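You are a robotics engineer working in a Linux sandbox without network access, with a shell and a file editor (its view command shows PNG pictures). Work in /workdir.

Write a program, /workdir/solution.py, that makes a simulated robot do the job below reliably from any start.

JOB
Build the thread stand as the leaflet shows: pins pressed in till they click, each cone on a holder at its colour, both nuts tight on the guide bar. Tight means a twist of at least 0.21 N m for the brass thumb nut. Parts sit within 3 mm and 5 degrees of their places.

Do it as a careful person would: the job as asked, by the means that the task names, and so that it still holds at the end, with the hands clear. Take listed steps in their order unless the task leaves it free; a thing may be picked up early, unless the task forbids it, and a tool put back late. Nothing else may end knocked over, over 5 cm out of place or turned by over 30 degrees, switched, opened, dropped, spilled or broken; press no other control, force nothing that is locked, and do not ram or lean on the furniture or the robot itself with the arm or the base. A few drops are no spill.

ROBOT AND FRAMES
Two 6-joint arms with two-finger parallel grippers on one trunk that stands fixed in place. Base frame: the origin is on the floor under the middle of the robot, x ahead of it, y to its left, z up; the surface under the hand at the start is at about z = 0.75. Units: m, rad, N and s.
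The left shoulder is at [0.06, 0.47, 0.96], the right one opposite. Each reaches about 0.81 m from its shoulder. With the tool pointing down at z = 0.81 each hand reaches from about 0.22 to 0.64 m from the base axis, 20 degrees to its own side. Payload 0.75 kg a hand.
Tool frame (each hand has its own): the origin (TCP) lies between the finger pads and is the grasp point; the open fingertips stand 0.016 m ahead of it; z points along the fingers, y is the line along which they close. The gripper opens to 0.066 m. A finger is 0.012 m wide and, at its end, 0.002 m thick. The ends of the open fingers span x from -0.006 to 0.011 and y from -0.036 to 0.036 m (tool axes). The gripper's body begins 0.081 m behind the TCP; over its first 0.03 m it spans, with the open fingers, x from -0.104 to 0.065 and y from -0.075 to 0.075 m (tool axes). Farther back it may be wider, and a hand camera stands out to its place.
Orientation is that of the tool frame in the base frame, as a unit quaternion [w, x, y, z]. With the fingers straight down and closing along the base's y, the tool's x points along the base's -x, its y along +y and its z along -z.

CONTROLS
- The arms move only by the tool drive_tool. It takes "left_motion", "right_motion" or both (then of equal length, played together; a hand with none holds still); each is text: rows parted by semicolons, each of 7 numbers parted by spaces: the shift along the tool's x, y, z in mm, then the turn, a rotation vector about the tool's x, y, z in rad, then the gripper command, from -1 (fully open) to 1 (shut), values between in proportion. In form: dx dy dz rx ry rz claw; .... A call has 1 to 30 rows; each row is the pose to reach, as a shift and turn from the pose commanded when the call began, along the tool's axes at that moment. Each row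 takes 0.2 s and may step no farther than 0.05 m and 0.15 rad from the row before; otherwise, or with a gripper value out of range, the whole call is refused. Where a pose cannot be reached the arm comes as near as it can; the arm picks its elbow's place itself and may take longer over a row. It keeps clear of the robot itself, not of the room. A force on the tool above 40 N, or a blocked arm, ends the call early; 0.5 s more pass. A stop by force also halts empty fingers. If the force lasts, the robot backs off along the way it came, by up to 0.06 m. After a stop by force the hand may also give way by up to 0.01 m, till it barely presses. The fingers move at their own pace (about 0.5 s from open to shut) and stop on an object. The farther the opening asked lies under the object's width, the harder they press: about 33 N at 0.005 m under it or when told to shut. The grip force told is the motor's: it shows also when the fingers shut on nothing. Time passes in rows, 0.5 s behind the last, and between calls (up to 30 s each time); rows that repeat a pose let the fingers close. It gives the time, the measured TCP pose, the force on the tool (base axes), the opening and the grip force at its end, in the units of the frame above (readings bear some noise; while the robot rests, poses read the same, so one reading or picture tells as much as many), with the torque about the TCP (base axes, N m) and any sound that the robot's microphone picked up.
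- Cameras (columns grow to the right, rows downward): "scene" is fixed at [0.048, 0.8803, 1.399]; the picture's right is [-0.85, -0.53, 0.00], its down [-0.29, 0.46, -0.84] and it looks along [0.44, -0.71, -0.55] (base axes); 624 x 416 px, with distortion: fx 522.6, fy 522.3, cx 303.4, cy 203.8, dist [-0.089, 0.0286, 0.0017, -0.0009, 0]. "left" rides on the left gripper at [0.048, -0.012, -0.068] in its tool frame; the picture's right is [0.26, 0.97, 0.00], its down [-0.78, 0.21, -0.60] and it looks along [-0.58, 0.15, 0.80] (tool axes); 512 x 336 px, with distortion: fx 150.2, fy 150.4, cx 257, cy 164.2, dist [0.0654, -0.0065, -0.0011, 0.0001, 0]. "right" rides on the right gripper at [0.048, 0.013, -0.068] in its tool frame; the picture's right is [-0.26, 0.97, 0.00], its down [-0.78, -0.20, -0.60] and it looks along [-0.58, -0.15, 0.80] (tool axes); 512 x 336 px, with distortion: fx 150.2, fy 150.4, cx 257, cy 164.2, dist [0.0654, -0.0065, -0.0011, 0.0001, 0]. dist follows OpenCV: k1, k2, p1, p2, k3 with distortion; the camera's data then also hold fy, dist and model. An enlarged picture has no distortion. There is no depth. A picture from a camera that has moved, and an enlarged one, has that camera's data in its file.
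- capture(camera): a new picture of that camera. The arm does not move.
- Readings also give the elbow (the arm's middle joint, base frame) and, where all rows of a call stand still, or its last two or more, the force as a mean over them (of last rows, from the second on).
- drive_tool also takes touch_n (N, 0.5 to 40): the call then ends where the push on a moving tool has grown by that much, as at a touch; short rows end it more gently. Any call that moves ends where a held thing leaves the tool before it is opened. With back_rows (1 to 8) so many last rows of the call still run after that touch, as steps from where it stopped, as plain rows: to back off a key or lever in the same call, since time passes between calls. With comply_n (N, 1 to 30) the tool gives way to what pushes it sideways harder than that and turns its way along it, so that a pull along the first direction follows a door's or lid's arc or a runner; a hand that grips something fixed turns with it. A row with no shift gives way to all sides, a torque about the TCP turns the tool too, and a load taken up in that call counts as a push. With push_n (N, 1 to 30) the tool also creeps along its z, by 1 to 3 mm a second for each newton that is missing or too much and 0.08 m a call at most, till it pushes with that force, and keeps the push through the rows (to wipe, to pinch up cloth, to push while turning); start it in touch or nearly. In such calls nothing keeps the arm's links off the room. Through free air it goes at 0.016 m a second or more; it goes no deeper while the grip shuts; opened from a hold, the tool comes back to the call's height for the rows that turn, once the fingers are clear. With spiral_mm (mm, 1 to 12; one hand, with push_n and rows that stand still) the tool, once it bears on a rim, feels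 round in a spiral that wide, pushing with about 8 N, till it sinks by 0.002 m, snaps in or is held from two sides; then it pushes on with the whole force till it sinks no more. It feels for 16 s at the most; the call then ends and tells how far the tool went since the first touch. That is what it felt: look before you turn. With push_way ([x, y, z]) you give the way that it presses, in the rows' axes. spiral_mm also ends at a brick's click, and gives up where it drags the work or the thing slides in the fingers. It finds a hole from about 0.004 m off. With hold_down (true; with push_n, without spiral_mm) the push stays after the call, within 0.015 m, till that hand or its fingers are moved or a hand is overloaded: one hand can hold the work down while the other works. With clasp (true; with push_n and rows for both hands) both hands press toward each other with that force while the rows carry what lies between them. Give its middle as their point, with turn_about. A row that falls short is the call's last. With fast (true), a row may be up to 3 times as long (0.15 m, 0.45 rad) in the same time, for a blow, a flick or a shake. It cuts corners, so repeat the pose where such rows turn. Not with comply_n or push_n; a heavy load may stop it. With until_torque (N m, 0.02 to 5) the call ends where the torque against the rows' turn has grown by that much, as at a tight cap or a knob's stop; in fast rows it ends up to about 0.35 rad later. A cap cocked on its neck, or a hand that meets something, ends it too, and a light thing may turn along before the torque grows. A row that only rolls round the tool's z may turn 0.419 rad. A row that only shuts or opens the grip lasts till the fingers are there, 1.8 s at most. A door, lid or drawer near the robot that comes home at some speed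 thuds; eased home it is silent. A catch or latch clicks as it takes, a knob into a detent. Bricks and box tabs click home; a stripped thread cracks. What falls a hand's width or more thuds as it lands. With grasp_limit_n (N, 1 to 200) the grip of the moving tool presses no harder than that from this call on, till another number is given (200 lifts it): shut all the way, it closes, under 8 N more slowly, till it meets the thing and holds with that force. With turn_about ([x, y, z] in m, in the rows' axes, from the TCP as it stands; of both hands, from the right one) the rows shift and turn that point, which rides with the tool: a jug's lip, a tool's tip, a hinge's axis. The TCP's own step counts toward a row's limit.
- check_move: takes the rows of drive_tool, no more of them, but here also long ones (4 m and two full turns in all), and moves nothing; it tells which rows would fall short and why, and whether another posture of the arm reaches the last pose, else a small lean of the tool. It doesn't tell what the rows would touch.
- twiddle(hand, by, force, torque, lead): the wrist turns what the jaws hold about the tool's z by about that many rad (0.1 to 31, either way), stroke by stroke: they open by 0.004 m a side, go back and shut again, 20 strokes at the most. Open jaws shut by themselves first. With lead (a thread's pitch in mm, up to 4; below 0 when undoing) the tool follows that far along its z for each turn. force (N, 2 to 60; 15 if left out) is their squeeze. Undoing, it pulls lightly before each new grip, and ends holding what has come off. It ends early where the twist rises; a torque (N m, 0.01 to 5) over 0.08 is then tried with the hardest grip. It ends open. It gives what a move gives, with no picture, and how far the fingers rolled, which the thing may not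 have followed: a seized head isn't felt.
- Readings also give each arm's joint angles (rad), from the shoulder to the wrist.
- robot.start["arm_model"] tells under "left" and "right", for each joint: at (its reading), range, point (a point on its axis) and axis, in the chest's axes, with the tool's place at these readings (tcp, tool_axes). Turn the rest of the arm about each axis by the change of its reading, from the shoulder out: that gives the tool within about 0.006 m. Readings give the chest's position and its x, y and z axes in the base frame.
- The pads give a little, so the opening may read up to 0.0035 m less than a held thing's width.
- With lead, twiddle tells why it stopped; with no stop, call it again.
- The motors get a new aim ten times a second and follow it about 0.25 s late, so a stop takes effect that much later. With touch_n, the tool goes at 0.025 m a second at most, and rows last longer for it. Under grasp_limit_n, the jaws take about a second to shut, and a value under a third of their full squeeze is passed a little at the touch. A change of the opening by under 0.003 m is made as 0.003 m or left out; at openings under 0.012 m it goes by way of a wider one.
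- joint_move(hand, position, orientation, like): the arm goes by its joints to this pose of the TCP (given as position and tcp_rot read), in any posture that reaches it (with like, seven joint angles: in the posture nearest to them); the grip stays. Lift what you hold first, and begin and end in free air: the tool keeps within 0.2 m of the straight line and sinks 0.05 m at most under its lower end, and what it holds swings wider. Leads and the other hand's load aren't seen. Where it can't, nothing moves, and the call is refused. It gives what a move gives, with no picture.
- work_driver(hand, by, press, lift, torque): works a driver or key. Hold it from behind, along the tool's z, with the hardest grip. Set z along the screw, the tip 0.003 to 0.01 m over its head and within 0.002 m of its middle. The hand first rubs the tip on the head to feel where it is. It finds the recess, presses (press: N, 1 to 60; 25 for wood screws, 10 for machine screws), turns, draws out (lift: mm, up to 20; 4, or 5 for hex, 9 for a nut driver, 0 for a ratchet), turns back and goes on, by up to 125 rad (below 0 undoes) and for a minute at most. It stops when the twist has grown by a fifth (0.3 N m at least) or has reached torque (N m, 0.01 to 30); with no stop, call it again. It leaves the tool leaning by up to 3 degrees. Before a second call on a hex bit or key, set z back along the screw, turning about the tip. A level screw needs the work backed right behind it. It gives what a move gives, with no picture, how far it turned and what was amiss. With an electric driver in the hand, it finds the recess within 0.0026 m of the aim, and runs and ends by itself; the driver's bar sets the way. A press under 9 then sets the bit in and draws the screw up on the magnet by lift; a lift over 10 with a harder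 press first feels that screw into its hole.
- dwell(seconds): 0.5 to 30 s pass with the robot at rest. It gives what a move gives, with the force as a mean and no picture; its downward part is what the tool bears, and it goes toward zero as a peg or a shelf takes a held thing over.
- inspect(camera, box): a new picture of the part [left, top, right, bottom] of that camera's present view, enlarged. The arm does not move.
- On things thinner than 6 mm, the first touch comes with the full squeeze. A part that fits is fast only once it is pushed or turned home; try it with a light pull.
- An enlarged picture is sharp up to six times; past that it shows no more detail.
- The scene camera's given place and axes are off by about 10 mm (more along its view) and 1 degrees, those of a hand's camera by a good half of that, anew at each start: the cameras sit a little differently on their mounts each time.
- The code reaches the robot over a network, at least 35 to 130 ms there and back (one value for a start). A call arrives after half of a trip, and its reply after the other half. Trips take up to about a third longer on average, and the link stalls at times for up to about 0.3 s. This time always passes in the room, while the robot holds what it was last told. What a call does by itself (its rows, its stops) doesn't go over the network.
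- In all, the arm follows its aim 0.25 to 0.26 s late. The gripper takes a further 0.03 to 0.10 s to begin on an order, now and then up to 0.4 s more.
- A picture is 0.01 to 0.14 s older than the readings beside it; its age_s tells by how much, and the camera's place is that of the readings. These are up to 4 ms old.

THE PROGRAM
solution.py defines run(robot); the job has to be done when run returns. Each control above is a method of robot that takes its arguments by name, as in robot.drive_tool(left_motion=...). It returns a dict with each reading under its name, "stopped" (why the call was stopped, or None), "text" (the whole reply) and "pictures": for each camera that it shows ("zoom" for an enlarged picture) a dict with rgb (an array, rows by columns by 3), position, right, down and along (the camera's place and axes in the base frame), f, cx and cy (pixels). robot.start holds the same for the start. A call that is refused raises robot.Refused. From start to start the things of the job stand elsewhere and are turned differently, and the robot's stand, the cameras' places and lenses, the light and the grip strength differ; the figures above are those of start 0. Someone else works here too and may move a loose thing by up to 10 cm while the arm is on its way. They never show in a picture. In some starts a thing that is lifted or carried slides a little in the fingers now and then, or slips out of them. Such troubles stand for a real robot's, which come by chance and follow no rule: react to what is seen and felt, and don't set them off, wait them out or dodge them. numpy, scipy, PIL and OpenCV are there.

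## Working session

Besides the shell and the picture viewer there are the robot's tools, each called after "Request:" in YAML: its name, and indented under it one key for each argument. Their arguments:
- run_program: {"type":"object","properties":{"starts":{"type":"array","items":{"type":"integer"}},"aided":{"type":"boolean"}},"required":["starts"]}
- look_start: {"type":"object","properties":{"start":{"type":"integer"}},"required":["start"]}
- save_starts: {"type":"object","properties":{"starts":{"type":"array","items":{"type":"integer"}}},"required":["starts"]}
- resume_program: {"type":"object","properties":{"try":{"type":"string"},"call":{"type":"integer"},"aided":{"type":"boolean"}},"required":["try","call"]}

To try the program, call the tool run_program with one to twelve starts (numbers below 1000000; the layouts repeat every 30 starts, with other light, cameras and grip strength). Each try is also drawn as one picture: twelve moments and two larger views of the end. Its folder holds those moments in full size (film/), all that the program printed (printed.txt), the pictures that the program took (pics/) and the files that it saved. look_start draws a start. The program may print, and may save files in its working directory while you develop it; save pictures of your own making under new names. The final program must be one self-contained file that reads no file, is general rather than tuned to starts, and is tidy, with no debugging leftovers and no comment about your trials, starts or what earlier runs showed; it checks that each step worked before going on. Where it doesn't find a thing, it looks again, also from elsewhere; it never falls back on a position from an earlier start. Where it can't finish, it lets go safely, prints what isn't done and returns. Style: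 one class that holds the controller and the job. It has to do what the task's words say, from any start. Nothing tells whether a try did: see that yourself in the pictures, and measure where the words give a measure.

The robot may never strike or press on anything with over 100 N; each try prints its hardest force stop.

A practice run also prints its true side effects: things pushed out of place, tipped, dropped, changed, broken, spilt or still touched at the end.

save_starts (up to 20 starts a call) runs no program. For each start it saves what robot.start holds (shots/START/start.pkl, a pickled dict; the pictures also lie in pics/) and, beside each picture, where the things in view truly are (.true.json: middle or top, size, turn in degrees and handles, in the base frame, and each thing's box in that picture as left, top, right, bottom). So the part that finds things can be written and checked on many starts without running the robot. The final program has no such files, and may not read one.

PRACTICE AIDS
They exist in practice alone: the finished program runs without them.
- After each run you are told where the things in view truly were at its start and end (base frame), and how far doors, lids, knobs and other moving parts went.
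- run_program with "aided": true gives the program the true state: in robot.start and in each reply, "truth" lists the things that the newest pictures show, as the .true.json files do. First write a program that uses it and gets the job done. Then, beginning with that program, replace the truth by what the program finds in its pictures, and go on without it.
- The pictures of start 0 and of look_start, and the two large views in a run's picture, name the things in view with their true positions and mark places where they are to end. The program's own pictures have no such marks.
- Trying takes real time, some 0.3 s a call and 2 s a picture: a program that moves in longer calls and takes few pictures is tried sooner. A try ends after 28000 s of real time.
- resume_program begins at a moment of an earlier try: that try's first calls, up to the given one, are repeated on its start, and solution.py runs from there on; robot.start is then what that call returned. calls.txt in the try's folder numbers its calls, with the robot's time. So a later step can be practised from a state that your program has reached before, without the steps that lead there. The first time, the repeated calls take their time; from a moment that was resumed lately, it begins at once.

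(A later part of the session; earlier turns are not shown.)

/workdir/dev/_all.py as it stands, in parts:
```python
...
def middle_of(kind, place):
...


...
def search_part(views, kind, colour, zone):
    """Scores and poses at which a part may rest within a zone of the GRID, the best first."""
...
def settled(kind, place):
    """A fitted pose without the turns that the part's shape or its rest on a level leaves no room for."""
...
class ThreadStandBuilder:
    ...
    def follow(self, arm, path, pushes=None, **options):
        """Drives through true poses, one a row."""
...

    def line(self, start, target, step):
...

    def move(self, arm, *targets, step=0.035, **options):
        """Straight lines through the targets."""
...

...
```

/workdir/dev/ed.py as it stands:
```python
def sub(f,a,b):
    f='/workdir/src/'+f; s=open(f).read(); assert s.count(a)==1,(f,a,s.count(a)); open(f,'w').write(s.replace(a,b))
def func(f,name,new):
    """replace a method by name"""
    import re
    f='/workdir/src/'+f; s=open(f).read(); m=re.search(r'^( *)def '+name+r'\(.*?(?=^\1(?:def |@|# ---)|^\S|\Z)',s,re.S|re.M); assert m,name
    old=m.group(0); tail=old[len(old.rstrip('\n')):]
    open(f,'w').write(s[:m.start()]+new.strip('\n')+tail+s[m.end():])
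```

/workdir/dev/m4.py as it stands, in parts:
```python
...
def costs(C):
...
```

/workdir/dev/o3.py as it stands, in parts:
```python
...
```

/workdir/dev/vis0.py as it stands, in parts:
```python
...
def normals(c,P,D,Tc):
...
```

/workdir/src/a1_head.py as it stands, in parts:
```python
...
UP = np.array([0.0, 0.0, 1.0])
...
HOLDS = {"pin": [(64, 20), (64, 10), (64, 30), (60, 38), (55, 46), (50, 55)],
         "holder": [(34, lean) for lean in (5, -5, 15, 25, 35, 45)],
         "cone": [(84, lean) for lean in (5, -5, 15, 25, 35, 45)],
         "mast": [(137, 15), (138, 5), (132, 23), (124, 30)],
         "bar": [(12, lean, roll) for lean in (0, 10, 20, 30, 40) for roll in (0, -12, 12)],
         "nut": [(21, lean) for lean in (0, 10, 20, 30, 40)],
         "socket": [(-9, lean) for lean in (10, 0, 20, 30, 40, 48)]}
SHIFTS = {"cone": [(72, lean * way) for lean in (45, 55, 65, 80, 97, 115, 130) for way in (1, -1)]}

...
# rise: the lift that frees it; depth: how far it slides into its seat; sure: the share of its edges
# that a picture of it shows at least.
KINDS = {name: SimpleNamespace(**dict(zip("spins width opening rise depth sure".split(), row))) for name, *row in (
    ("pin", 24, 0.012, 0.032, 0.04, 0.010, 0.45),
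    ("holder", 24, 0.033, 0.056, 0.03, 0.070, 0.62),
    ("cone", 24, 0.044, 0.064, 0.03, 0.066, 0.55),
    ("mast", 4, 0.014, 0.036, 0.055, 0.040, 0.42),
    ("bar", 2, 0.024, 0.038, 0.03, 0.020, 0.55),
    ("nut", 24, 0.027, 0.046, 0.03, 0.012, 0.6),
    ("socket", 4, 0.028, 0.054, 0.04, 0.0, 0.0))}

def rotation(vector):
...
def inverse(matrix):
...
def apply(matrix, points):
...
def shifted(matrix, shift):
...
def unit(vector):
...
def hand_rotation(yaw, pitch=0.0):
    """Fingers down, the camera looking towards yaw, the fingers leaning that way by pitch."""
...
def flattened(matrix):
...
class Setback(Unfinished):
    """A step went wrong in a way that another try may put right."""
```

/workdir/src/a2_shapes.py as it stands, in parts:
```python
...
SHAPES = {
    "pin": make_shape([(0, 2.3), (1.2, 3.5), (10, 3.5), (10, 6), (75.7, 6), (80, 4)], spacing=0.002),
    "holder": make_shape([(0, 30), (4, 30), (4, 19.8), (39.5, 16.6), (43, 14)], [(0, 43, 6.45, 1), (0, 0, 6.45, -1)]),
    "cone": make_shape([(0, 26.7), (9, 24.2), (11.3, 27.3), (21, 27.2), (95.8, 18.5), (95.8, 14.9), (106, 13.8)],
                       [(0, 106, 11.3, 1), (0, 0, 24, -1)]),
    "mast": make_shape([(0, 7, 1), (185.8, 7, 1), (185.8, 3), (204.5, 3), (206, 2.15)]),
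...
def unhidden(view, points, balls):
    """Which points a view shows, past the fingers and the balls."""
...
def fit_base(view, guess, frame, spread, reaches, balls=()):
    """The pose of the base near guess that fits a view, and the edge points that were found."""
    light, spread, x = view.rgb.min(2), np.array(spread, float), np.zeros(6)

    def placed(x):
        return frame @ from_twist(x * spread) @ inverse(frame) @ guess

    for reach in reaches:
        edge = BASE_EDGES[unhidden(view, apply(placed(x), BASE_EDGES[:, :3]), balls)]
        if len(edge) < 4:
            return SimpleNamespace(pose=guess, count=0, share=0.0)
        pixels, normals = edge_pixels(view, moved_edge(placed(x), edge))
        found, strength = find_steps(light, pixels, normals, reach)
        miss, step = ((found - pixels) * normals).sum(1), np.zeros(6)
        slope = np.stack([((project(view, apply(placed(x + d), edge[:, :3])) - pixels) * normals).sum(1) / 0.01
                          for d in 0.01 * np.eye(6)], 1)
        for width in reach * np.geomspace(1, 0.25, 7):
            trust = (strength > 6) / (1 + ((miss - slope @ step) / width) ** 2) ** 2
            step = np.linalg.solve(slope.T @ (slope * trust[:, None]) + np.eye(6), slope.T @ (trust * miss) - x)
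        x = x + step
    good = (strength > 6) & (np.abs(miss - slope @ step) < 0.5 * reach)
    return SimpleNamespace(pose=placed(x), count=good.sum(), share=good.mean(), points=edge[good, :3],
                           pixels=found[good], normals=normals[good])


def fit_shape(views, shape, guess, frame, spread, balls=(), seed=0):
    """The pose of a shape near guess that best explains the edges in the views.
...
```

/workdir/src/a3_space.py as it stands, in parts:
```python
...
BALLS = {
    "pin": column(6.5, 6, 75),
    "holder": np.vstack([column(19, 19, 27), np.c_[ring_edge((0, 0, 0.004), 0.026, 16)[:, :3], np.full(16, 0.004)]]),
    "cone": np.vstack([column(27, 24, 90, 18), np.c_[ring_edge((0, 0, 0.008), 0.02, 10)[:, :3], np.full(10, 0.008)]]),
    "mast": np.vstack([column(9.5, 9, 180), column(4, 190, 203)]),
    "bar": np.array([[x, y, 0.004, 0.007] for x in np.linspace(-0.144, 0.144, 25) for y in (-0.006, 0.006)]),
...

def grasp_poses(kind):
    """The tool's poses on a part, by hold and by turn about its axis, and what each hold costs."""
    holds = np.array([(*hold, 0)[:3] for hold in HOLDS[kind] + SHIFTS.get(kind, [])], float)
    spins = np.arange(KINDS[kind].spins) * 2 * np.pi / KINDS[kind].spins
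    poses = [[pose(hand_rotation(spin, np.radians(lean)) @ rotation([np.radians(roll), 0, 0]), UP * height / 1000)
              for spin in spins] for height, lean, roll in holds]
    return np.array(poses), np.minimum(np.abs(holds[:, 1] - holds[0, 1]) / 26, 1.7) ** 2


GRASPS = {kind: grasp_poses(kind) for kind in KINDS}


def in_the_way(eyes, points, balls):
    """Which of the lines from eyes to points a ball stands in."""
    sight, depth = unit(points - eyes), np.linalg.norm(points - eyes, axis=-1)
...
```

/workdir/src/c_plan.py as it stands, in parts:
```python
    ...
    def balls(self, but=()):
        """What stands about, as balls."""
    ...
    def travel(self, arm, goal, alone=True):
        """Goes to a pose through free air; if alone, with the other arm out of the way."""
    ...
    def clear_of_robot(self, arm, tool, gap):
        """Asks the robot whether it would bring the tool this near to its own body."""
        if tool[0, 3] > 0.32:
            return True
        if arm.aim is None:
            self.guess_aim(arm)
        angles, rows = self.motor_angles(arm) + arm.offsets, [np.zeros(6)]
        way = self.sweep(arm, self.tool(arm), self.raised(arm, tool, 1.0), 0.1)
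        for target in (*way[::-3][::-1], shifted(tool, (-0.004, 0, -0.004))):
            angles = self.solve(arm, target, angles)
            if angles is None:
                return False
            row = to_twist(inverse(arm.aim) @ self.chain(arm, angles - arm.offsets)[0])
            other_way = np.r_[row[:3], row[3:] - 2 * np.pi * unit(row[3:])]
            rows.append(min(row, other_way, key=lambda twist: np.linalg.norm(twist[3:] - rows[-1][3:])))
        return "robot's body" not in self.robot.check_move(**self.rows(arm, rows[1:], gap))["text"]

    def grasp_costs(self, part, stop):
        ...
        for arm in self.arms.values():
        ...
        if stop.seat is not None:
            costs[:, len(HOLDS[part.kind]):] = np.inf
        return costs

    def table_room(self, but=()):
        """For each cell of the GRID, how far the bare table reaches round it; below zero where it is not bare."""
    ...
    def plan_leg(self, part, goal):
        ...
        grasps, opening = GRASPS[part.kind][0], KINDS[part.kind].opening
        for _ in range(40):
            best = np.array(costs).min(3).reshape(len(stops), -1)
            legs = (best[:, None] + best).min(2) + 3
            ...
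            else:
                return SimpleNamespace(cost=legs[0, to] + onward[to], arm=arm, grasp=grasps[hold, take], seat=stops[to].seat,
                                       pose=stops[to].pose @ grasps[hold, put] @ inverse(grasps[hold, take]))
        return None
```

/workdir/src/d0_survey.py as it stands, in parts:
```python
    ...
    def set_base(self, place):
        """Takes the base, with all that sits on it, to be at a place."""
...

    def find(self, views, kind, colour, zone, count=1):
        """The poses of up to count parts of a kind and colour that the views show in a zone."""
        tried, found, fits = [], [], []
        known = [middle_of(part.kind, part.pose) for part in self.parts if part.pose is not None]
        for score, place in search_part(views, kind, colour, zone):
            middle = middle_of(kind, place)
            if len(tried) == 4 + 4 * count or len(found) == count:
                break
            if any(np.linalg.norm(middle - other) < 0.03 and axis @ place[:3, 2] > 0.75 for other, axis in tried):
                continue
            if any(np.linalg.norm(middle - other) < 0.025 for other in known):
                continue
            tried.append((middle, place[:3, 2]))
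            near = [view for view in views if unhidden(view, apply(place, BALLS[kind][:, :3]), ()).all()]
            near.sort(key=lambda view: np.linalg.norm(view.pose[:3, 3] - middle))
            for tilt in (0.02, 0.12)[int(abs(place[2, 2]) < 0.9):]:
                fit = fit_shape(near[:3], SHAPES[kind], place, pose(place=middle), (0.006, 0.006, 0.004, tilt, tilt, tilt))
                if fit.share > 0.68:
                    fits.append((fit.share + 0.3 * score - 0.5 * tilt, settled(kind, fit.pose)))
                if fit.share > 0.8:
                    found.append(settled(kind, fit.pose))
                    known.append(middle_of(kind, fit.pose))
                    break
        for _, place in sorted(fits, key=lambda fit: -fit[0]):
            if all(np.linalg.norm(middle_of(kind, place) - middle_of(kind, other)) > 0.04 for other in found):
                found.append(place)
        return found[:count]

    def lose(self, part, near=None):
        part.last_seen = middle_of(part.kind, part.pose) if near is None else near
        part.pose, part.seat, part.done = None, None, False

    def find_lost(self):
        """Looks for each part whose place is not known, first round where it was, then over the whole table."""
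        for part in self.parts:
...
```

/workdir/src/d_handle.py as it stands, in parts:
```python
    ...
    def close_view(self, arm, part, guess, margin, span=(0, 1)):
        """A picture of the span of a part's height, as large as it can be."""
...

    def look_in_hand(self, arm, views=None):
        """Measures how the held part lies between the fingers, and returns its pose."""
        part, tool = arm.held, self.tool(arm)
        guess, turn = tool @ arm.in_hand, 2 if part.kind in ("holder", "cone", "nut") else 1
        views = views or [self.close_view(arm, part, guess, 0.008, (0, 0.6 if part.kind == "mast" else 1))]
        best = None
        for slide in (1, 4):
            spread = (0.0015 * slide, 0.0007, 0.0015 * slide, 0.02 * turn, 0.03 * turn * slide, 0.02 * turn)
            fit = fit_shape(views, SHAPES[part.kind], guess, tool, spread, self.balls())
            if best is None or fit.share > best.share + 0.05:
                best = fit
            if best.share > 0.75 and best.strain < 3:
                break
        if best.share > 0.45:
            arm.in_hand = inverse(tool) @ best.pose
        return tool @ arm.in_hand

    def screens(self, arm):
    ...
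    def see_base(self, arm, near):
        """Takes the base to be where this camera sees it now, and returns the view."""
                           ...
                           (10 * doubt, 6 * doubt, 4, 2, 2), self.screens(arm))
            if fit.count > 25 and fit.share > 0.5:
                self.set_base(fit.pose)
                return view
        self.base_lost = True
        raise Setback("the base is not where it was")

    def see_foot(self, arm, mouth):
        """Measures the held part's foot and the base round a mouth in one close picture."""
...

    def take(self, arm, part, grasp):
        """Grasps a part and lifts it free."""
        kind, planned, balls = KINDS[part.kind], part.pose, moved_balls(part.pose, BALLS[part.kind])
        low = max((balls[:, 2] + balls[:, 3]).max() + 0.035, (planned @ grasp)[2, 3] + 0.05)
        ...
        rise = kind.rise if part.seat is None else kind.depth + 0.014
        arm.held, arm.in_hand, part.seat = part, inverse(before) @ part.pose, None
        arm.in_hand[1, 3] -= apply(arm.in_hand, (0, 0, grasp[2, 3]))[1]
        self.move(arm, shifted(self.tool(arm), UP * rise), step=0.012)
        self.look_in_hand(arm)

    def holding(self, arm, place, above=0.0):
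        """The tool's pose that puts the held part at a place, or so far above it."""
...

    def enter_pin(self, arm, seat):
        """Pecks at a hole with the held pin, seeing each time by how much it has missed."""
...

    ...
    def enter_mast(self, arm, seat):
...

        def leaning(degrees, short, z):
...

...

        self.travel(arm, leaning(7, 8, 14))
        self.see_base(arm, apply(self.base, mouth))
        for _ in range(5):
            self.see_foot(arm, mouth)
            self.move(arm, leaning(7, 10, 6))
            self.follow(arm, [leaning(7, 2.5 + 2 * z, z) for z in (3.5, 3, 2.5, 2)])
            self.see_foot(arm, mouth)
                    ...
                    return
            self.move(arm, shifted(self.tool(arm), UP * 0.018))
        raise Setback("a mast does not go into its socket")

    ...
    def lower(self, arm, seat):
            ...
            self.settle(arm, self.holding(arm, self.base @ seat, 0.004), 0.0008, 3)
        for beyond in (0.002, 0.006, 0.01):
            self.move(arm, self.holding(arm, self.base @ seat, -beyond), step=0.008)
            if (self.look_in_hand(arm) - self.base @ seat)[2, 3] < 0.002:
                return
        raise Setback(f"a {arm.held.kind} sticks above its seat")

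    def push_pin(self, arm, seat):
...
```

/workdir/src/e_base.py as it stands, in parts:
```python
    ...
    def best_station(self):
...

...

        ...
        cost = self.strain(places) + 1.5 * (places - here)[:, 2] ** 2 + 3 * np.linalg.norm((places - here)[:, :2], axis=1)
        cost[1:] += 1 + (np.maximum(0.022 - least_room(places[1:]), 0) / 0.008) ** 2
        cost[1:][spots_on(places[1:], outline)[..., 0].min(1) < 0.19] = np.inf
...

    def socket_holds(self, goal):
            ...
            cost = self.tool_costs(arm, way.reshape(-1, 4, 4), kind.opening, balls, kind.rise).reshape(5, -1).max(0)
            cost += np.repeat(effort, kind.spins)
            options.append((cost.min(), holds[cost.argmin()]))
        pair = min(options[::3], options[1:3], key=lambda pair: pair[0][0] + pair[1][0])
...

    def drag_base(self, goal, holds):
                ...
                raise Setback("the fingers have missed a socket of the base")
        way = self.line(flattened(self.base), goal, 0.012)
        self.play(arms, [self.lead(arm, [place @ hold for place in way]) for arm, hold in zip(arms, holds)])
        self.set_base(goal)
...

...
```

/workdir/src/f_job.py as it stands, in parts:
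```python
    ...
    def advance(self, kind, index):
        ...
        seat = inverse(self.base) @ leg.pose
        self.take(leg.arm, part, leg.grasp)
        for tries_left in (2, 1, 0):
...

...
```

```bash
cd /workdir/dev; python3 - <<'E'
from ed import *
f='a1_head.py'
sub(f,'''"bar": [(12, lean, roll) for lean in (0, 10, 20, 30, 40) for roll in (0, -12, 12)],''','''"bar": [(13, lean) for lean in (0, 10, 20, 30, 40)],''')
sub(f,'''SHIFTS = {''','''ROLLS = {"bar": (8, -8, 16, -16)}
SHIFTS = {''')
sub(f,'''("bar", 2, 0.024, 0.038,''','''("bar", 2, 0.024, 0.036,''')
f='a3_space.py'
func(f,'grasp_poses','''
def grasp_poses(kind):
    """The tool's poses on a part, by hold and by turn about its axis, and what each hold costs.

    The turns come once more for each of the kind's ROLLS.
    """
    holds = np.array(HOLDS[kind] + SHIFTS.get(kind, []), float)
    spins = np.arange(KINDS[kind].spins) * 2 * np.pi / KINDS[kind].spins
    tips = pose(place=(0, 0, 0.009))
    rolls = [tips @ pose(rotation([np.radians(roll), 0, 0])) @ inverse(tips) for roll in (0, *ROLLS.get(kind, ()))]
    poses = [[pose(hand_rotation(spin, np.radians(lean)), UP * height / 1000) @ roll for roll in rolls for spin in spins]
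             for height, lean in holds]
    return np.array(poses), np.minimum(np.abs(holds[:, 1] - holds[0, 1]) / 26, 1.7) ** 2
''')
f='c_plan.py'
sub(f,'''            costs[:, len(HOLDS[part.kind]):] = np.inf
''','''            costs[:, len(HOLDS[part.kind]):] = np.inf
        if stop.pose is not part.pose:
            costs[:, :, kind.spins:] = np.inf
''')
sub(f,'''shifted(tool, (-0.004, 0, -0.004))''','''shifted(tool, (-0.002, 0, -0.002))''')
sub(f,'''        for _ in range(40):
''','''        for _ in range(80):
''')
sub(f,'''                return SimpleNamespace(cost=legs[0, to] + onward[to], arm=arm, grasp=grasps[hold, take], seat=stops[to].seat,
                                       pose=stops[to].pose @ grasps[hold, put] @ inverse(grasps[hold, take]))
''','''                square = grasps[hold, take % KINDS[part.kind].spins]
                return SimpleNamespace(cost=legs[0, to] + onward[to], arm=arm, grasp=grasps[hold, take], square=square,
                                       seat=stops[to].seat, pose=stops[to].pose @ grasps[hold, put] @ inverse(square))
''')
f='d_handle.py'
func(f,'look_in_hand','''
    def look_in_hand(self, arm, views=None):
        """Measures how the held part lies between the fingers, and returns its pose."""
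        part, tool = arm.held, self.tool(arm)
        guess, best = tool @ arm.in_hand, None
        views = views or [self.close_view(arm, part, guess, 0.008, (0, 0.6 if part.kind == "mast" else 1))]
        for slide, turn in ((1, 1), (1 if part.kind == "mast" else 4, 4)):
            spread = np.array([0.0015 * slide, 0.0007, 0.0015 * slide, *KINDS[part.kind].play * np.array([1, turn, 1])])
            fit = fit_shape(views, SHAPES[part.kind], guess, tool, spread, self.balls())
            if best is None or fit.share > best.share + 0.06:
                best = fit
            if best.share > 0.75:
                break
        if best.share > 0.45:
            arm.in_hand = inverse(tool) @ best.pose
        return tool @ arm.in_hand
''')
sub(f,'''*KINDS[part.kind].play * np.array([1, turn, 1])])''','''play, turn * max(1.5 * play, 0.03), play])''')
sub(f,'''        guess, best = tool @ arm.in_hand, None
''','''        guess, play, best = tool @ arm.in_hand, KINDS[part.kind].play, None
''')
sub(f,'''spread = np.array([0.0015 * slide, 0.0007, 0.0015 * slide, play, turn * max(1.5 * play, 0.03), play])''','''spread = (0.0015 * slide, 0.0007, 0.0015 * slide, play, turn * max(1.5 * play, 0.03), play)''')
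sub(f,'''            if fit.count > 25 and fit.share > 0.5:
                self.set_base(fit.pose)
                return view
''','''            if fit.count > 8 and fit.share > 0.5:
                self.set_base(fit.pose)
                return view
            if fit.tried < 20:
                return view
''')
sub(f,'''    def take(self, arm, part, grasp):
        """Grasps a part and lifts it free."""
        kind,''','''    def take(self, part, leg):
        """Grasps a part as planned for a leg of its way, and lifts it free."""
        arm, grasp = leg.arm, leg.grasp
        kind,''')
sub(f,'''        arm.held, arm.in_hand, part.seat = part, inverse(before) @ part.pose, None
        arm.in_hand[1, 3] -= apply(arm.in_hand, (0, 0, grasp[2, 3]))[1]
''','''        arm.held, part.seat = part, None
        arm.in_hand = shifted(inverse(leg.square), apply(inverse(before), target[:3, 3]) * [1, 0, 1])
''')
sub(f,'''    def enter_pin(self''','''    def feel_down(self, arm, depth):
        """Lowers the tool a little at a time until it bears on something."""
        start, before = self.tool(arm), 0
        for z in np.arange(0.004, depth, 0.004):
            self.follow(arm, [shifted(start, -UP * (z - 0.002)), shifted(start, -UP * z)])
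            sunk = (start - self.tool(arm))[2, 3]
            if z - sunk > 0.003 and sunk - before < 0.002 and z > 0.005:
                return
            before = sunk
        raise Setback(f"the {arm.held.kind} meets nothing where it should")

    def enter_pin(self''')
sub(f,'''        self.travel(arm, leaning(7, 8, 14))
        self.see_base(arm, apply(self.base, mouth))
        for _ in range(5):
            self.see_foot(arm, mouth)
            self.move(arm, leaning(7, 10, 6))
''','''        self.travel(arm, leaning(0, 7, 16))
        self.see_base(arm, apply(self.base, mouth))
        for _ in range(4):
            self.see_foot(arm, mouth)
            self.move(arm, leaning(0, 7, 9))
            self.feel_down(arm, 0.03)
            arm.in_hand = arm.in_hand @ pose(place=UP * (leaning(0, 7, 0) - self.tool(arm))[2, 3])
            self.move(arm, leaning(0, 7, 8), leaning(7, 10, 8))
            self.see_foot(arm, mouth)
            self.move(arm, leaning(7, 10, 6))
''')
sub(f,'''            self.move(arm, shifted(self.tool(arm), UP * 0.018))
''','''            self.move(arm, shifted(self.tool(arm), UP * 0.02), leaning(0, 7, 16))
''')
sub(f,'''        for beyond in (0.002, 0.006, 0.01):
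            self.move(arm, self.holding(arm, self.base @ seat, -beyond), step=0.008)
            if (self.look_in_hand(arm) - self.base @ seat)[2, 3] < 0.002:
                return
        raise Setback(f"a {arm.held.kind} sticks above its seat")
''','''        for beyond in (0.003, 0.008):
            self.move(arm, self.holding(arm, self.base @ seat, -beyond), step=0.008)
            if (self.tool(arm) - self.holding(arm, self.base @ seat))[2, 3] < 0.001 + beyond / 2:
                return
        raise Setback(f"a {arm.held.kind} sticks above its seat")
''')
f='a2_shapes.py'
sub(f,'count=0, share=0.0)','count=0, tried=0, share=0.0)')
sub(f,'''count=good.sum(), share=good.mean(), points=edge[good, :3],
                           pixels=found[good], normals=normals[good])''','''count=good.sum(), tried=len(good), share=good.mean(),
                           points=edge[good, :3], pixels=found[good], normals=normals[good])''')
f='a1_head.py'
sub(f,'''# that a picture of it shows at least.''','''# that a picture of it shows at least; play: how far it may turn between the pads.''')
sub(f,'depth sure".split()','depth sure play".split()')
for a,b in (('0.010, 0.45)','0.010, 0.45, 0.02)'),('0.070, 0.62)','0.070, 0.62, 0.04)'),('0.066, 0.55)','0.066, 0.55, 0.04)'),('0.040, 0.42)','0.040, 0.42, 0.008)'),('0.020, 0.55)','0.020, 0.55, 0.02)'),('0.012, 0.6)','0.012, 0.6, 0.04)'),('0.0, 0.0))}','0.0, 0.0, 0.0))}')): sub(f,a,b)
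f='f_job.py'
sub(f,'self.take(leg.arm, part, leg.grasp)','self.take(part, leg)')
f='d0_survey.py'
func(f,'find','''
    def find(self, views, kind, colour, zone, count=1):
        """The poses of up to count parts of a kind and colour that the views show in a zone."""
        shape, tried, fits = SHAPES[kind], [], []
        known = [middle_of(part.kind, part.pose) for part in self.parts if part.pose is not None]
        for score, place in search_part(views, kind, colour, zone):
            middle = middle_of(kind, place)
            sure = [middle_of(kind, other) for _, share, other in fits if share > 0.8]
            if len(tried) == 4 + 4 * count or len(sure) == count:
                break
            if any(np.linalg.norm(middle - other) < 0.03 and axis @ place[:3, 2] > 0.75 for other, axis in tried):
                continue
            if any(np.linalg.norm(middle - other) < 0.025 for other in known + sure):
                continue
            tried.append((middle, place[:3, 2]))
            near = [view for view in views if unhidden(view, apply(place, BALLS[kind][:, :3]), ()).all()]
            near = sorted(near, key=lambda view: np.linalg.norm(view.pose[:3, 3] - middle))[:3]
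            for tilt in (0.02, 0.12)[int(abs(place[2, 2]) < 0.9):]:
                fit = fit_shape(near, shape, place, pose(place=middle), (0.006, 0.006, 0.004, tilt, tilt, tilt))
                share = fit.share
                if 0.5 < share < 0.8:
                    share = np.mean([fit_shape([view], shape, fit.pose, pose(place=middle), [0.0015] * 3 + [0.01] * 3).share
                                     for view in near])
                if share > (0.6 if kind == "cone" else 0.72):
                    fits.append((share + 0.3 * score - 0.5 * tilt, share, settled(kind, fit.pose)))
                if share > 0.8:
                    break
        found = []
        for _, _, place in sorted(fits, key=lambda fit: -fit[0]):
            if all(np.linalg.norm(middle_of(kind, place) - other) > 0.025 for other in known):
                found.append(place)
                known.append(middle_of(kind, place))
        return found[:count]
''')
f='e_base.py'
sub(f,'''            cost += np.repeat(effort, kind.spins)
''','''            pull = apply(goal, socket) - apply(self.base, socket)
            cost += np.repeat(effort, kind.spins) + 20 * np.abs(np.cross(way[2, :, :3, 1], pull)[:, 2])
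''')
sub(f,'''cost[1:] += 1 + (''','''cost[1:] += (1 if len(self.stations) == 1 else 3) + (''')
sub(f,'''        way = self.line(flattened(self.base), goal, 0.012)
''','''        way = self.line(flattened(self.base), shifted(goal, 0.005 * unit((goal - flattened(self.base))[:3, 3])), 0.012)
''')
E
cd ..; grep -h -A1 'base n' runs/038_start48/log.txt | grep -c . ; ./mk.sh dev/full.py; cd dev; python3 o3.py 038_start48 | tail -1
```

```text
240
[]
```

Request:
resume_program:
  try: "038_start48"
  call: 613

```text
start 48: the program ran to its end; ended at 1628 s after 154 calls; force stops 0; side effects: none; picture: runs/040_start48/film.png
truly, at the start (base frame, m): thread stand base middle [0.391, -0.046, 0.778], turned -89.0 degrees; cone holder middle [0.24, 0.175, 0.779], turned -90.0 degrees; red thread cone middle [0.347, 0.267, 0.811], turned -46.0 degrees; cone holder middle [0.32, 0.175, 0.779], turned -90.0 degrees; yellow thread cone middle [0.24, 0.265, 0.811], turned -90.0 degrees; cone holder middle [0.4, 0.175, 0.779], turned -90.0 degrees; green thread cone middle [0.516, 0.32, 0.807], turned 74.0 degrees; cone holder middle [0.517, 0.168, 0.779], turned -2.0 degrees; blue thread cone middle [0.244, 0.367, 0.803], turned 16.0 degrees; square mast middle [0.323, -0.5, 0.861], turned -96.0 degrees; square mast middle [0.316, -0.563, 0.861], turned -96.0 degrees; thread guide bar middle [0.224, -0.425, 0.772], turned -96.0 degrees; spool pin middle [0.343, -0.305, 0.8], turned -96.0 degrees; spool pin middle [0.339, -0.349, 0.8], turned -96.0 degrees; spool pin middle [0.334, -0.394, 0.8], turned -96.0 degrees; spool pin middle [0.329, -0.439, 0.8], turned -96.0 degrees
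truly, at the end (base frame, m): thread stand base middle [0.285, -0.07, 0.778], turned -91.0 degrees; cone holder middle [0.274, 0.038, 0.787], turned -7.0 degrees; red thread cone middle [0.273, 0.039, 0.823], turned -94.0 degrees; cone holder middle [0.27, -0.178, 0.787], turned -11.0 degrees; yellow thread cone middle [0.273, -0.033, 0.823], turned -119.0 degrees; cone holder middle [0.273, -0.034, 0.787], turned -165.0 degrees; green thread cone middle [0.271, -0.105, 0.823], turned -49.0 degrees; cone holder middle [0.271, -0.105, 0.787], turned -38.0 degrees; blue thread cone middle [0.268, -0.176, 0.823], turned 77.0 degrees; square mast middle [0.334, 0.064, 0.869], turned 89.0 degrees; square mast middle [0.329, -0.206, 0.869], turned -92.0 degrees; thread guide bar middle [0.332, -0.072, 0.956], turned -91.0 degrees; spool pin middle [0.273, -0.034, 0.796], turned -122.0 degrees; brass thumb nut middle [0.334, 0.064, 0.968], turned -145.0 degrees; brass thumb nut middle [0.329, -0.206, 0.968], turned -98.0 degrees; mast board middle [0.28, -0.431, 0.768], turned -96.0 degrees
resume ('038_start48', 613)
1037 c668 !! Setback a move was cut short: out of reach
1181 c689 !! Setback a move was cut short: out of reach
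done [4, 4, 4, 2, 1, 2] wall 1449 cpu 7 sim 1627.5
```

```bash
cd /workdir; cut -c1-175 runs/040_start48/log.txt | sed 's/\.[0-9]\([] ]\)/\1/g; s/  */ /g' | awk 'NR<=112'
```

```text
905 c613 ADVANCE bar 0
905 c618 LEG bar [220 -416 768] ax [0 0] yaw -96 cost 6 right grasp 13 [84 -0 16] to 0 [322 -70 952] ax [-0 -0] yaw -88
912 c619 travel right [0.242 -0.418 0.896] [84 -0 16] err [-1 -2 1] [-0 0 0] F [2 0 3] gap 0.0362
912 c621 #251 bar [224 -425 767] ax [0 -0] yaw -96 sh 0.95 n 136 st 2 mv [4 -9 -0]
914 c622 move err [-0 -2 2] [-0 0 0] F [1 0 2] gap 0.0362
914 c623 #252 bar [224 -425 767] ax [0 -0] yaw -96 sh 0.95 n 137 st 0 mv [-0 0 -0]
916 c624 move err [-0 -1 1] [0 0 0] F [1 0 3] gap 0.0362
916 c625 move err [-0 -0 0] [-0 0 -0] F [2 -1 2] gap 0.0362
918 c626 grip [226 -426 780] F [1 -0 4] gap 0.0241
919 c627 move err [0 -0 0] [-0 0 0] F [-1 0 -6] gap 0.0241
919 c628 #253 bar [222 -426 798] ax [16 -1] yaw -96 sh 0.74 n 77 st 1 mv [-0 -1 0]
919 c628 #254 bar [222 -426 796] ax [16 -2] yaw -96 sh 0.75 n 78 st 0 mv [-0 -0 -0]
925 c629 travel right [0.322 -0.070 1.000] [92 0 -0] err [-0 -0 -4] [-0 -0 -0] F [6 9 0] gap 0.0241
925 c630 #255 base n 43 sh 0.70 mv [-0 0 0 0 0 0]
925 c631 #256 bar [321 -70 982] ax [-0 -0] yaw -88 sh 0.79 n 84 st 0 mv [0 0 -0]
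928 c633 #257 bar [320 -69 967] ax [0 0] yaw -88 sh 0.75 n 79 st 0 mv [-0 0 -0]
928 c633 #258 bar [320 -69 966] ax [0 0] yaw -88 sh 0.76 n 80 st 0 mv [-0 0 -1]
930 c634 move err [-1 0 0] [0 0 0] F [-0 1 3] gap 0.0232
931 c635 move err [-0 -0 -0] [0 0 -0] F [-1 -1 1] gap 0.0232
932 c636 grip [320 -69 963] F [-1 -2 1] gap 0.0362
933 c637 move err [-0 1 1] [0 -0 -0] F [-0 1 -3] gap 0.0362
933 c638 #259 base n 50 sh 0.77 mv [-0 -0 -0 -0 0 -0]
933 c639 #260 bar [320 -69 951] ax [0 0] yaw -88 sh 0.91 n 102 st 0 mv [-1 0 -0]
933 c639 SITS bar True [-0 -1 -0] ax [-0 0] yaw -0
933 c639 ADVANCE nut 0
933 c641 LEG nut [277 -376 758] ax [0 0] yaw -96 cost 7 right grasp 21 [114 20 0] to 0 [316 65 959] ax [0 0] yaw -133
939 c642 travel right [0.288 -0.400 0.896] [114 20 0] err [1 -1 1] [-0 -0 -0] F [0 0 2] gap 0.0462
939 c644 #261 nut [281 -381 759] ax [-0 0] yaw -96 sh 0.86 n 162 st 1 mv [4 -5 1]
940 c645 move err [0 -1 1] [-0 0 -0] F [1 -1 2] gap 0.0462
940 c646 #262 nut [281 -382 758] ax [-0 0] yaw -96 sh 0.87 n 161 st 0 mv [0 -0 -0]
942 c647 move err [-0 0 -0] [-0 -0 0] F [0 -1 3] gap 0.0462
944 c648 grip [280 -381 778] F [0 0 3] gap 0.0251
945 c649 move err [0 -0 1] [-0 -0 -0] F [0 0 -5] gap 0.0251
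945 c650 #263 nut [282 -383 790] ax [0 0] yaw -98 sh 0.90 n 102 st 1 mv [0 -1 0]
951 c651 travel right [0.317 0.067 1.026] [79 20 -0] err [-1 0 0] [0 0 0] F [-5 -10 -4] gap 0.0251
951 c652 #264 base n 18 sh 0.86 mv [-0 0 -0 -0 0 0]
951 c653 #265 nut [316 66 1006] ax [0 0] yaw -133 sh 0.88 n 99 st 1 mv [1 0 0]
951 c654 #266 stud [314 65 972] ax [0 0] yaw -88 sh 0.81 n 51 st 0 mv [-1 0 0]
953 c655 move err [-1 0 -0] [-0 0 0] F [7 12 2] gap 0.0251
956 c656 peck 6 err [-0 -1 -6] [-0 -0 0] F [1 0 -3] gap 0.0251
956 c657 #267 nut [313 63 965] ax [-0 0] yaw -133 sh 0.86 n 97 st 0 mv [-0 -0 -0]
957 c658 move err [-0 -0 -0] [0 -0 0] F [6 11 1] gap 0.0251
959 c659 grip [312 64 986] F [4 8 -0] gap 0.0461
960 c660 move err [-1 1 2] [0 -0 -0] F [0 2 -3] gap 0.0461
960 c660 ADVANCE nut 0
964 c661 travel right [0.370 -0.420 1.080] [6 17 0] err [-1 -0 -0] [-0 -0 0] F [5 2 1] gap 0.0461
969 c662 travel left [0.316 0.065 1.021] [-90 -0 0] err [0 -1 2] [-0 -0 -0] F [6 -9 2] gap 0.0456
969 c663 #268 base n 73 sh 0.85 mv [-0 0 -0 0 -0 -0]
969 c664 #269 nut [314 66 965] ax [-0 -0] yaw -133 sh 0.88 n 165 st 0 mv [-0 0 -0]
971 c665 move err [-0 -0 0] [-0 -0 0] F [3 -4 0] gap 0.0456
1034 c666 reply twiddle ['fingers rolled: 11.083', 'strokes: 6']
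1035 c667 move err [0 -1 1] [-0 -0 -0] F [-2 2 -4] gap 0.0654
1037 c668 reply drive_tool ['left hand out of reach, approached as far as the arm can: row 7 (row 7: joint 6 at its end (1 is at the shoulder); short by 0.002 m and 0.105 r
1037 c668 !! Setback a move was cut short: out of reach
1038 c669 grip [318 66 1010] F [2 -4 -0] gap 0.0654
1040 c670 move err [-0 -0 -1] [0 -0 -0] F [-5 9 -4] gap 0.0654
1040 c670 ADVANCE nut 0
1056 c673 travel left [0.315 0.066 1.019] [90 -0 0] err [0 -0 -2] [0 -0 -0] F [6 -10 2] gap 0.0464
1056 c674 #270 base n 44 sh 0.81 mv [0 -0 0 -0 -0 0]
1056 c675 #271 nut [314 67 963] ax [-0 0] yaw -133 sh 0.87 n 166 st 1 mv [-1 1 -1]
1058 c676 move err [-1 -1 0] [0 0 -0] F [5 -8 2] gap 0.0464
1059 c677 move err [-0 -0 -2] [0 0 -0] F [5 -9 0] gap 0.0464
1059 c678 move err [-0 -0 -0] [0 -0 -0] F [0 -0 -4] gap 0.0464
1106 c679 reply twiddle ['fingers rolled: 5.236', 'strokes: 2', 'stopped: the grip shut on nothing']
1107 c680 move err [3 -1 -3] [-0 -0 0] F [-1 1 -2] gap 0.066
1114 c682 travel left [0.315 0.068 1.018] [90 -0 0] err [1 -2 -10] [0 0 -0] F [-2 4 -2] gap 0.046
1114 c683 #272 base n 33 sh 0.66 mv [3 0 0 0 -0 -0]
1114 c684 #273 nut [320 67 963] ax [-0 0] yaw -135 sh 0.85 n 160 st 1 mv [1 -0 -0]
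1116 c685 move err [-0 0 0] [0 -0 0] F [5 -8 2] gap 0.046
1116 c686 move err [-0 -0 1] [-0 -0 0] F [-5 7 -2] gap 0.046
1178 c687 reply twiddle ['fingers rolled: 12.566', 'strokes: 8']
1179 c688 move err [-2 3 3] [0 -0 -0] F [1 -2 -3] gap 0.066
1181 c689 reply drive_tool ['left hand out of reach, approached as far as the arm can: row 9 (row 9: joint 6 at its end (1 is at the shoulder); short by 0.002 m and 0.105 r
1181 c689 !! Setback a move was cut short: out of reach
1182 c690 grip [320 67 1011] F [-3 5 -2] gap 0.066
1184 c691 move err [-0 0 -0] [-0 0 -0] F [-5 9 -4] gap 0.066
1184 c691 ADVANCE nut 0
1200 c694 travel left [0.320 0.067 1.017] [90 -0 0] err [-1 0 2] [-0 -0 -0] F [3 -4 1] gap 0.046
1200 c695 #274 base n 41 sh 0.72 mv [0 -0 0 -0 0 -0]
1200 c696 #275 nut [320 67 961] ax [-0 1] yaw -135 sh 0.87 n 164 st 1 mv [-2 0 -0]
1202 c697 move err [-0 0 -1] [0 0 -0] F [1 -1 2] gap 0.046
1253 c698 reply twiddle ['fingers rolled: 8.378', 'strokes: 3', 'stopped: the grip shut on nothing']
1255 c699 move err [2 -2 10] [-1 -1 0] F [1 0 -4] gap 0.0659
1261 c701 travel left [0.320 0.067 1.015] [90 -0 0] err [0 1 1] [0 -0 0] F [1 -0 -3] gap 0.0458
1261 c702 #276 base n 42 sh 0.81 mv [0 0 0 -0 0 -0]
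1261 c703 #277 nut [320 67 960] ax [-0 1] yaw -136 sh 0.86 n 161 st 0 mv [0 0 -0]
1263 c704 move err [-0 -0 -1] [0 0 0] F [0 -0 3] gap 0.0458
1264 c705 move err [-0 0 -1] [0 -0 -0] F [1 2 -3] gap 0.0458
1311 c706 reply twiddle ['fingers rolled: 3.962', 'strokes: 4', 'stopped: the twist at the wrist rose to the torque asked for']
1312 c707 move err [-1 2 -4] [0 0 0] F [0 0 -4] gap 0.066
1330 c711 travel left [0.320 0.067 1.014] [90 -0 0] err [-1 -0 -5] [0 0 -0] F [6 -9 2] gap 0.046
1330 c712 #278 base n 24 sh 0.53 mv [4 1 -0 0 -0 0]
1330 c713 #279 nut [332 66 959] ax [-0 0] yaw -136 sh 0.86 n 151 st 4 mv [8 -2 1]
1330 c713 ADVANCE nut 1
1330 c714 LEG nut [271 -436 758] ax [0 0] yaw -96 cost 5 right grasp 21 [9 -0 0] to 1 [332 -203 958] ax [-0 -0] yaw -14
1336 c715 travel left [0.370 0.420 1.080] [-6 17 -0] err [-1 -0 -2] [0 0 0] F [4 -2 3] gap 0.046
1338 c716 travel right [0.271 -0.436 0.896] [9 -0 0] err [-0 0 0] [0 -0 -0] F [1 -1 3] gap 0.0461
1338 c718 #280 nut [276 -441 758] ax [0 -0] yaw -96 sh 0.92 n 166 st 1 mv [5 -5 0]
1339 c719 move err [-1 0 1] [0 0 -0] F [1 1 3] gap 0.0461
1339 c720 #281 nut [277 -441 758] ax [0 -0] yaw -96 sh 0.86 n 162 st 0 mv [0 -0 -0]
1341 c721 move err [-1 -0 0] [0 -0 0] F [1 1 3] gap 0.0461
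1342 c722 move err [1 0 -0] [-0 -0 0] F [-3 -1 1] gap 0.0461
1343 c723 move err [0 -0 0] [-0 0 0] F [4 -0 -4] gap 0.0461
1344 c724 grip [277 -441 779] F [3 0 -1] gap 0.0251
1346 c725 move err [-0 -0 -0] [-0 0 0] F [-1 -1 -6] gap 0.0251
1346 c726 #282 nut [276 -442 788] ax [0 0] yaw -95 sh 0.89 n 111 st 1 mv [1 -0 0]
1352 c727 travel right [0.332 -0.204 1.025] [90 0 -1] err [0 -0 -0] [-0 0 -0] F [-4 -4 -3] gap 0.0251
1352 c728 #283 base n 70 sh 0.69 mv [-4 -3 -0 -0 0 -2]
1352 c729 #284 nut [333 -205 1003] ax [-0 -0] yaw -13 sh 0.90 n 113 st 1 mv [0 -1 -0]
1352 c730 #285 stud [327 -205 972] ax [0 0] yaw -91 sh 0.75 n 42 st 2 mv [-4 -0 0]
1354 c731 move err [-0 0 -1] [-0 0 -0] F [0 1 2] gap 0.0251
1357 c732 peck 6 err [-0 -0 -6] [-0 -0 0] F [2 1 7] gap 0.0251
```

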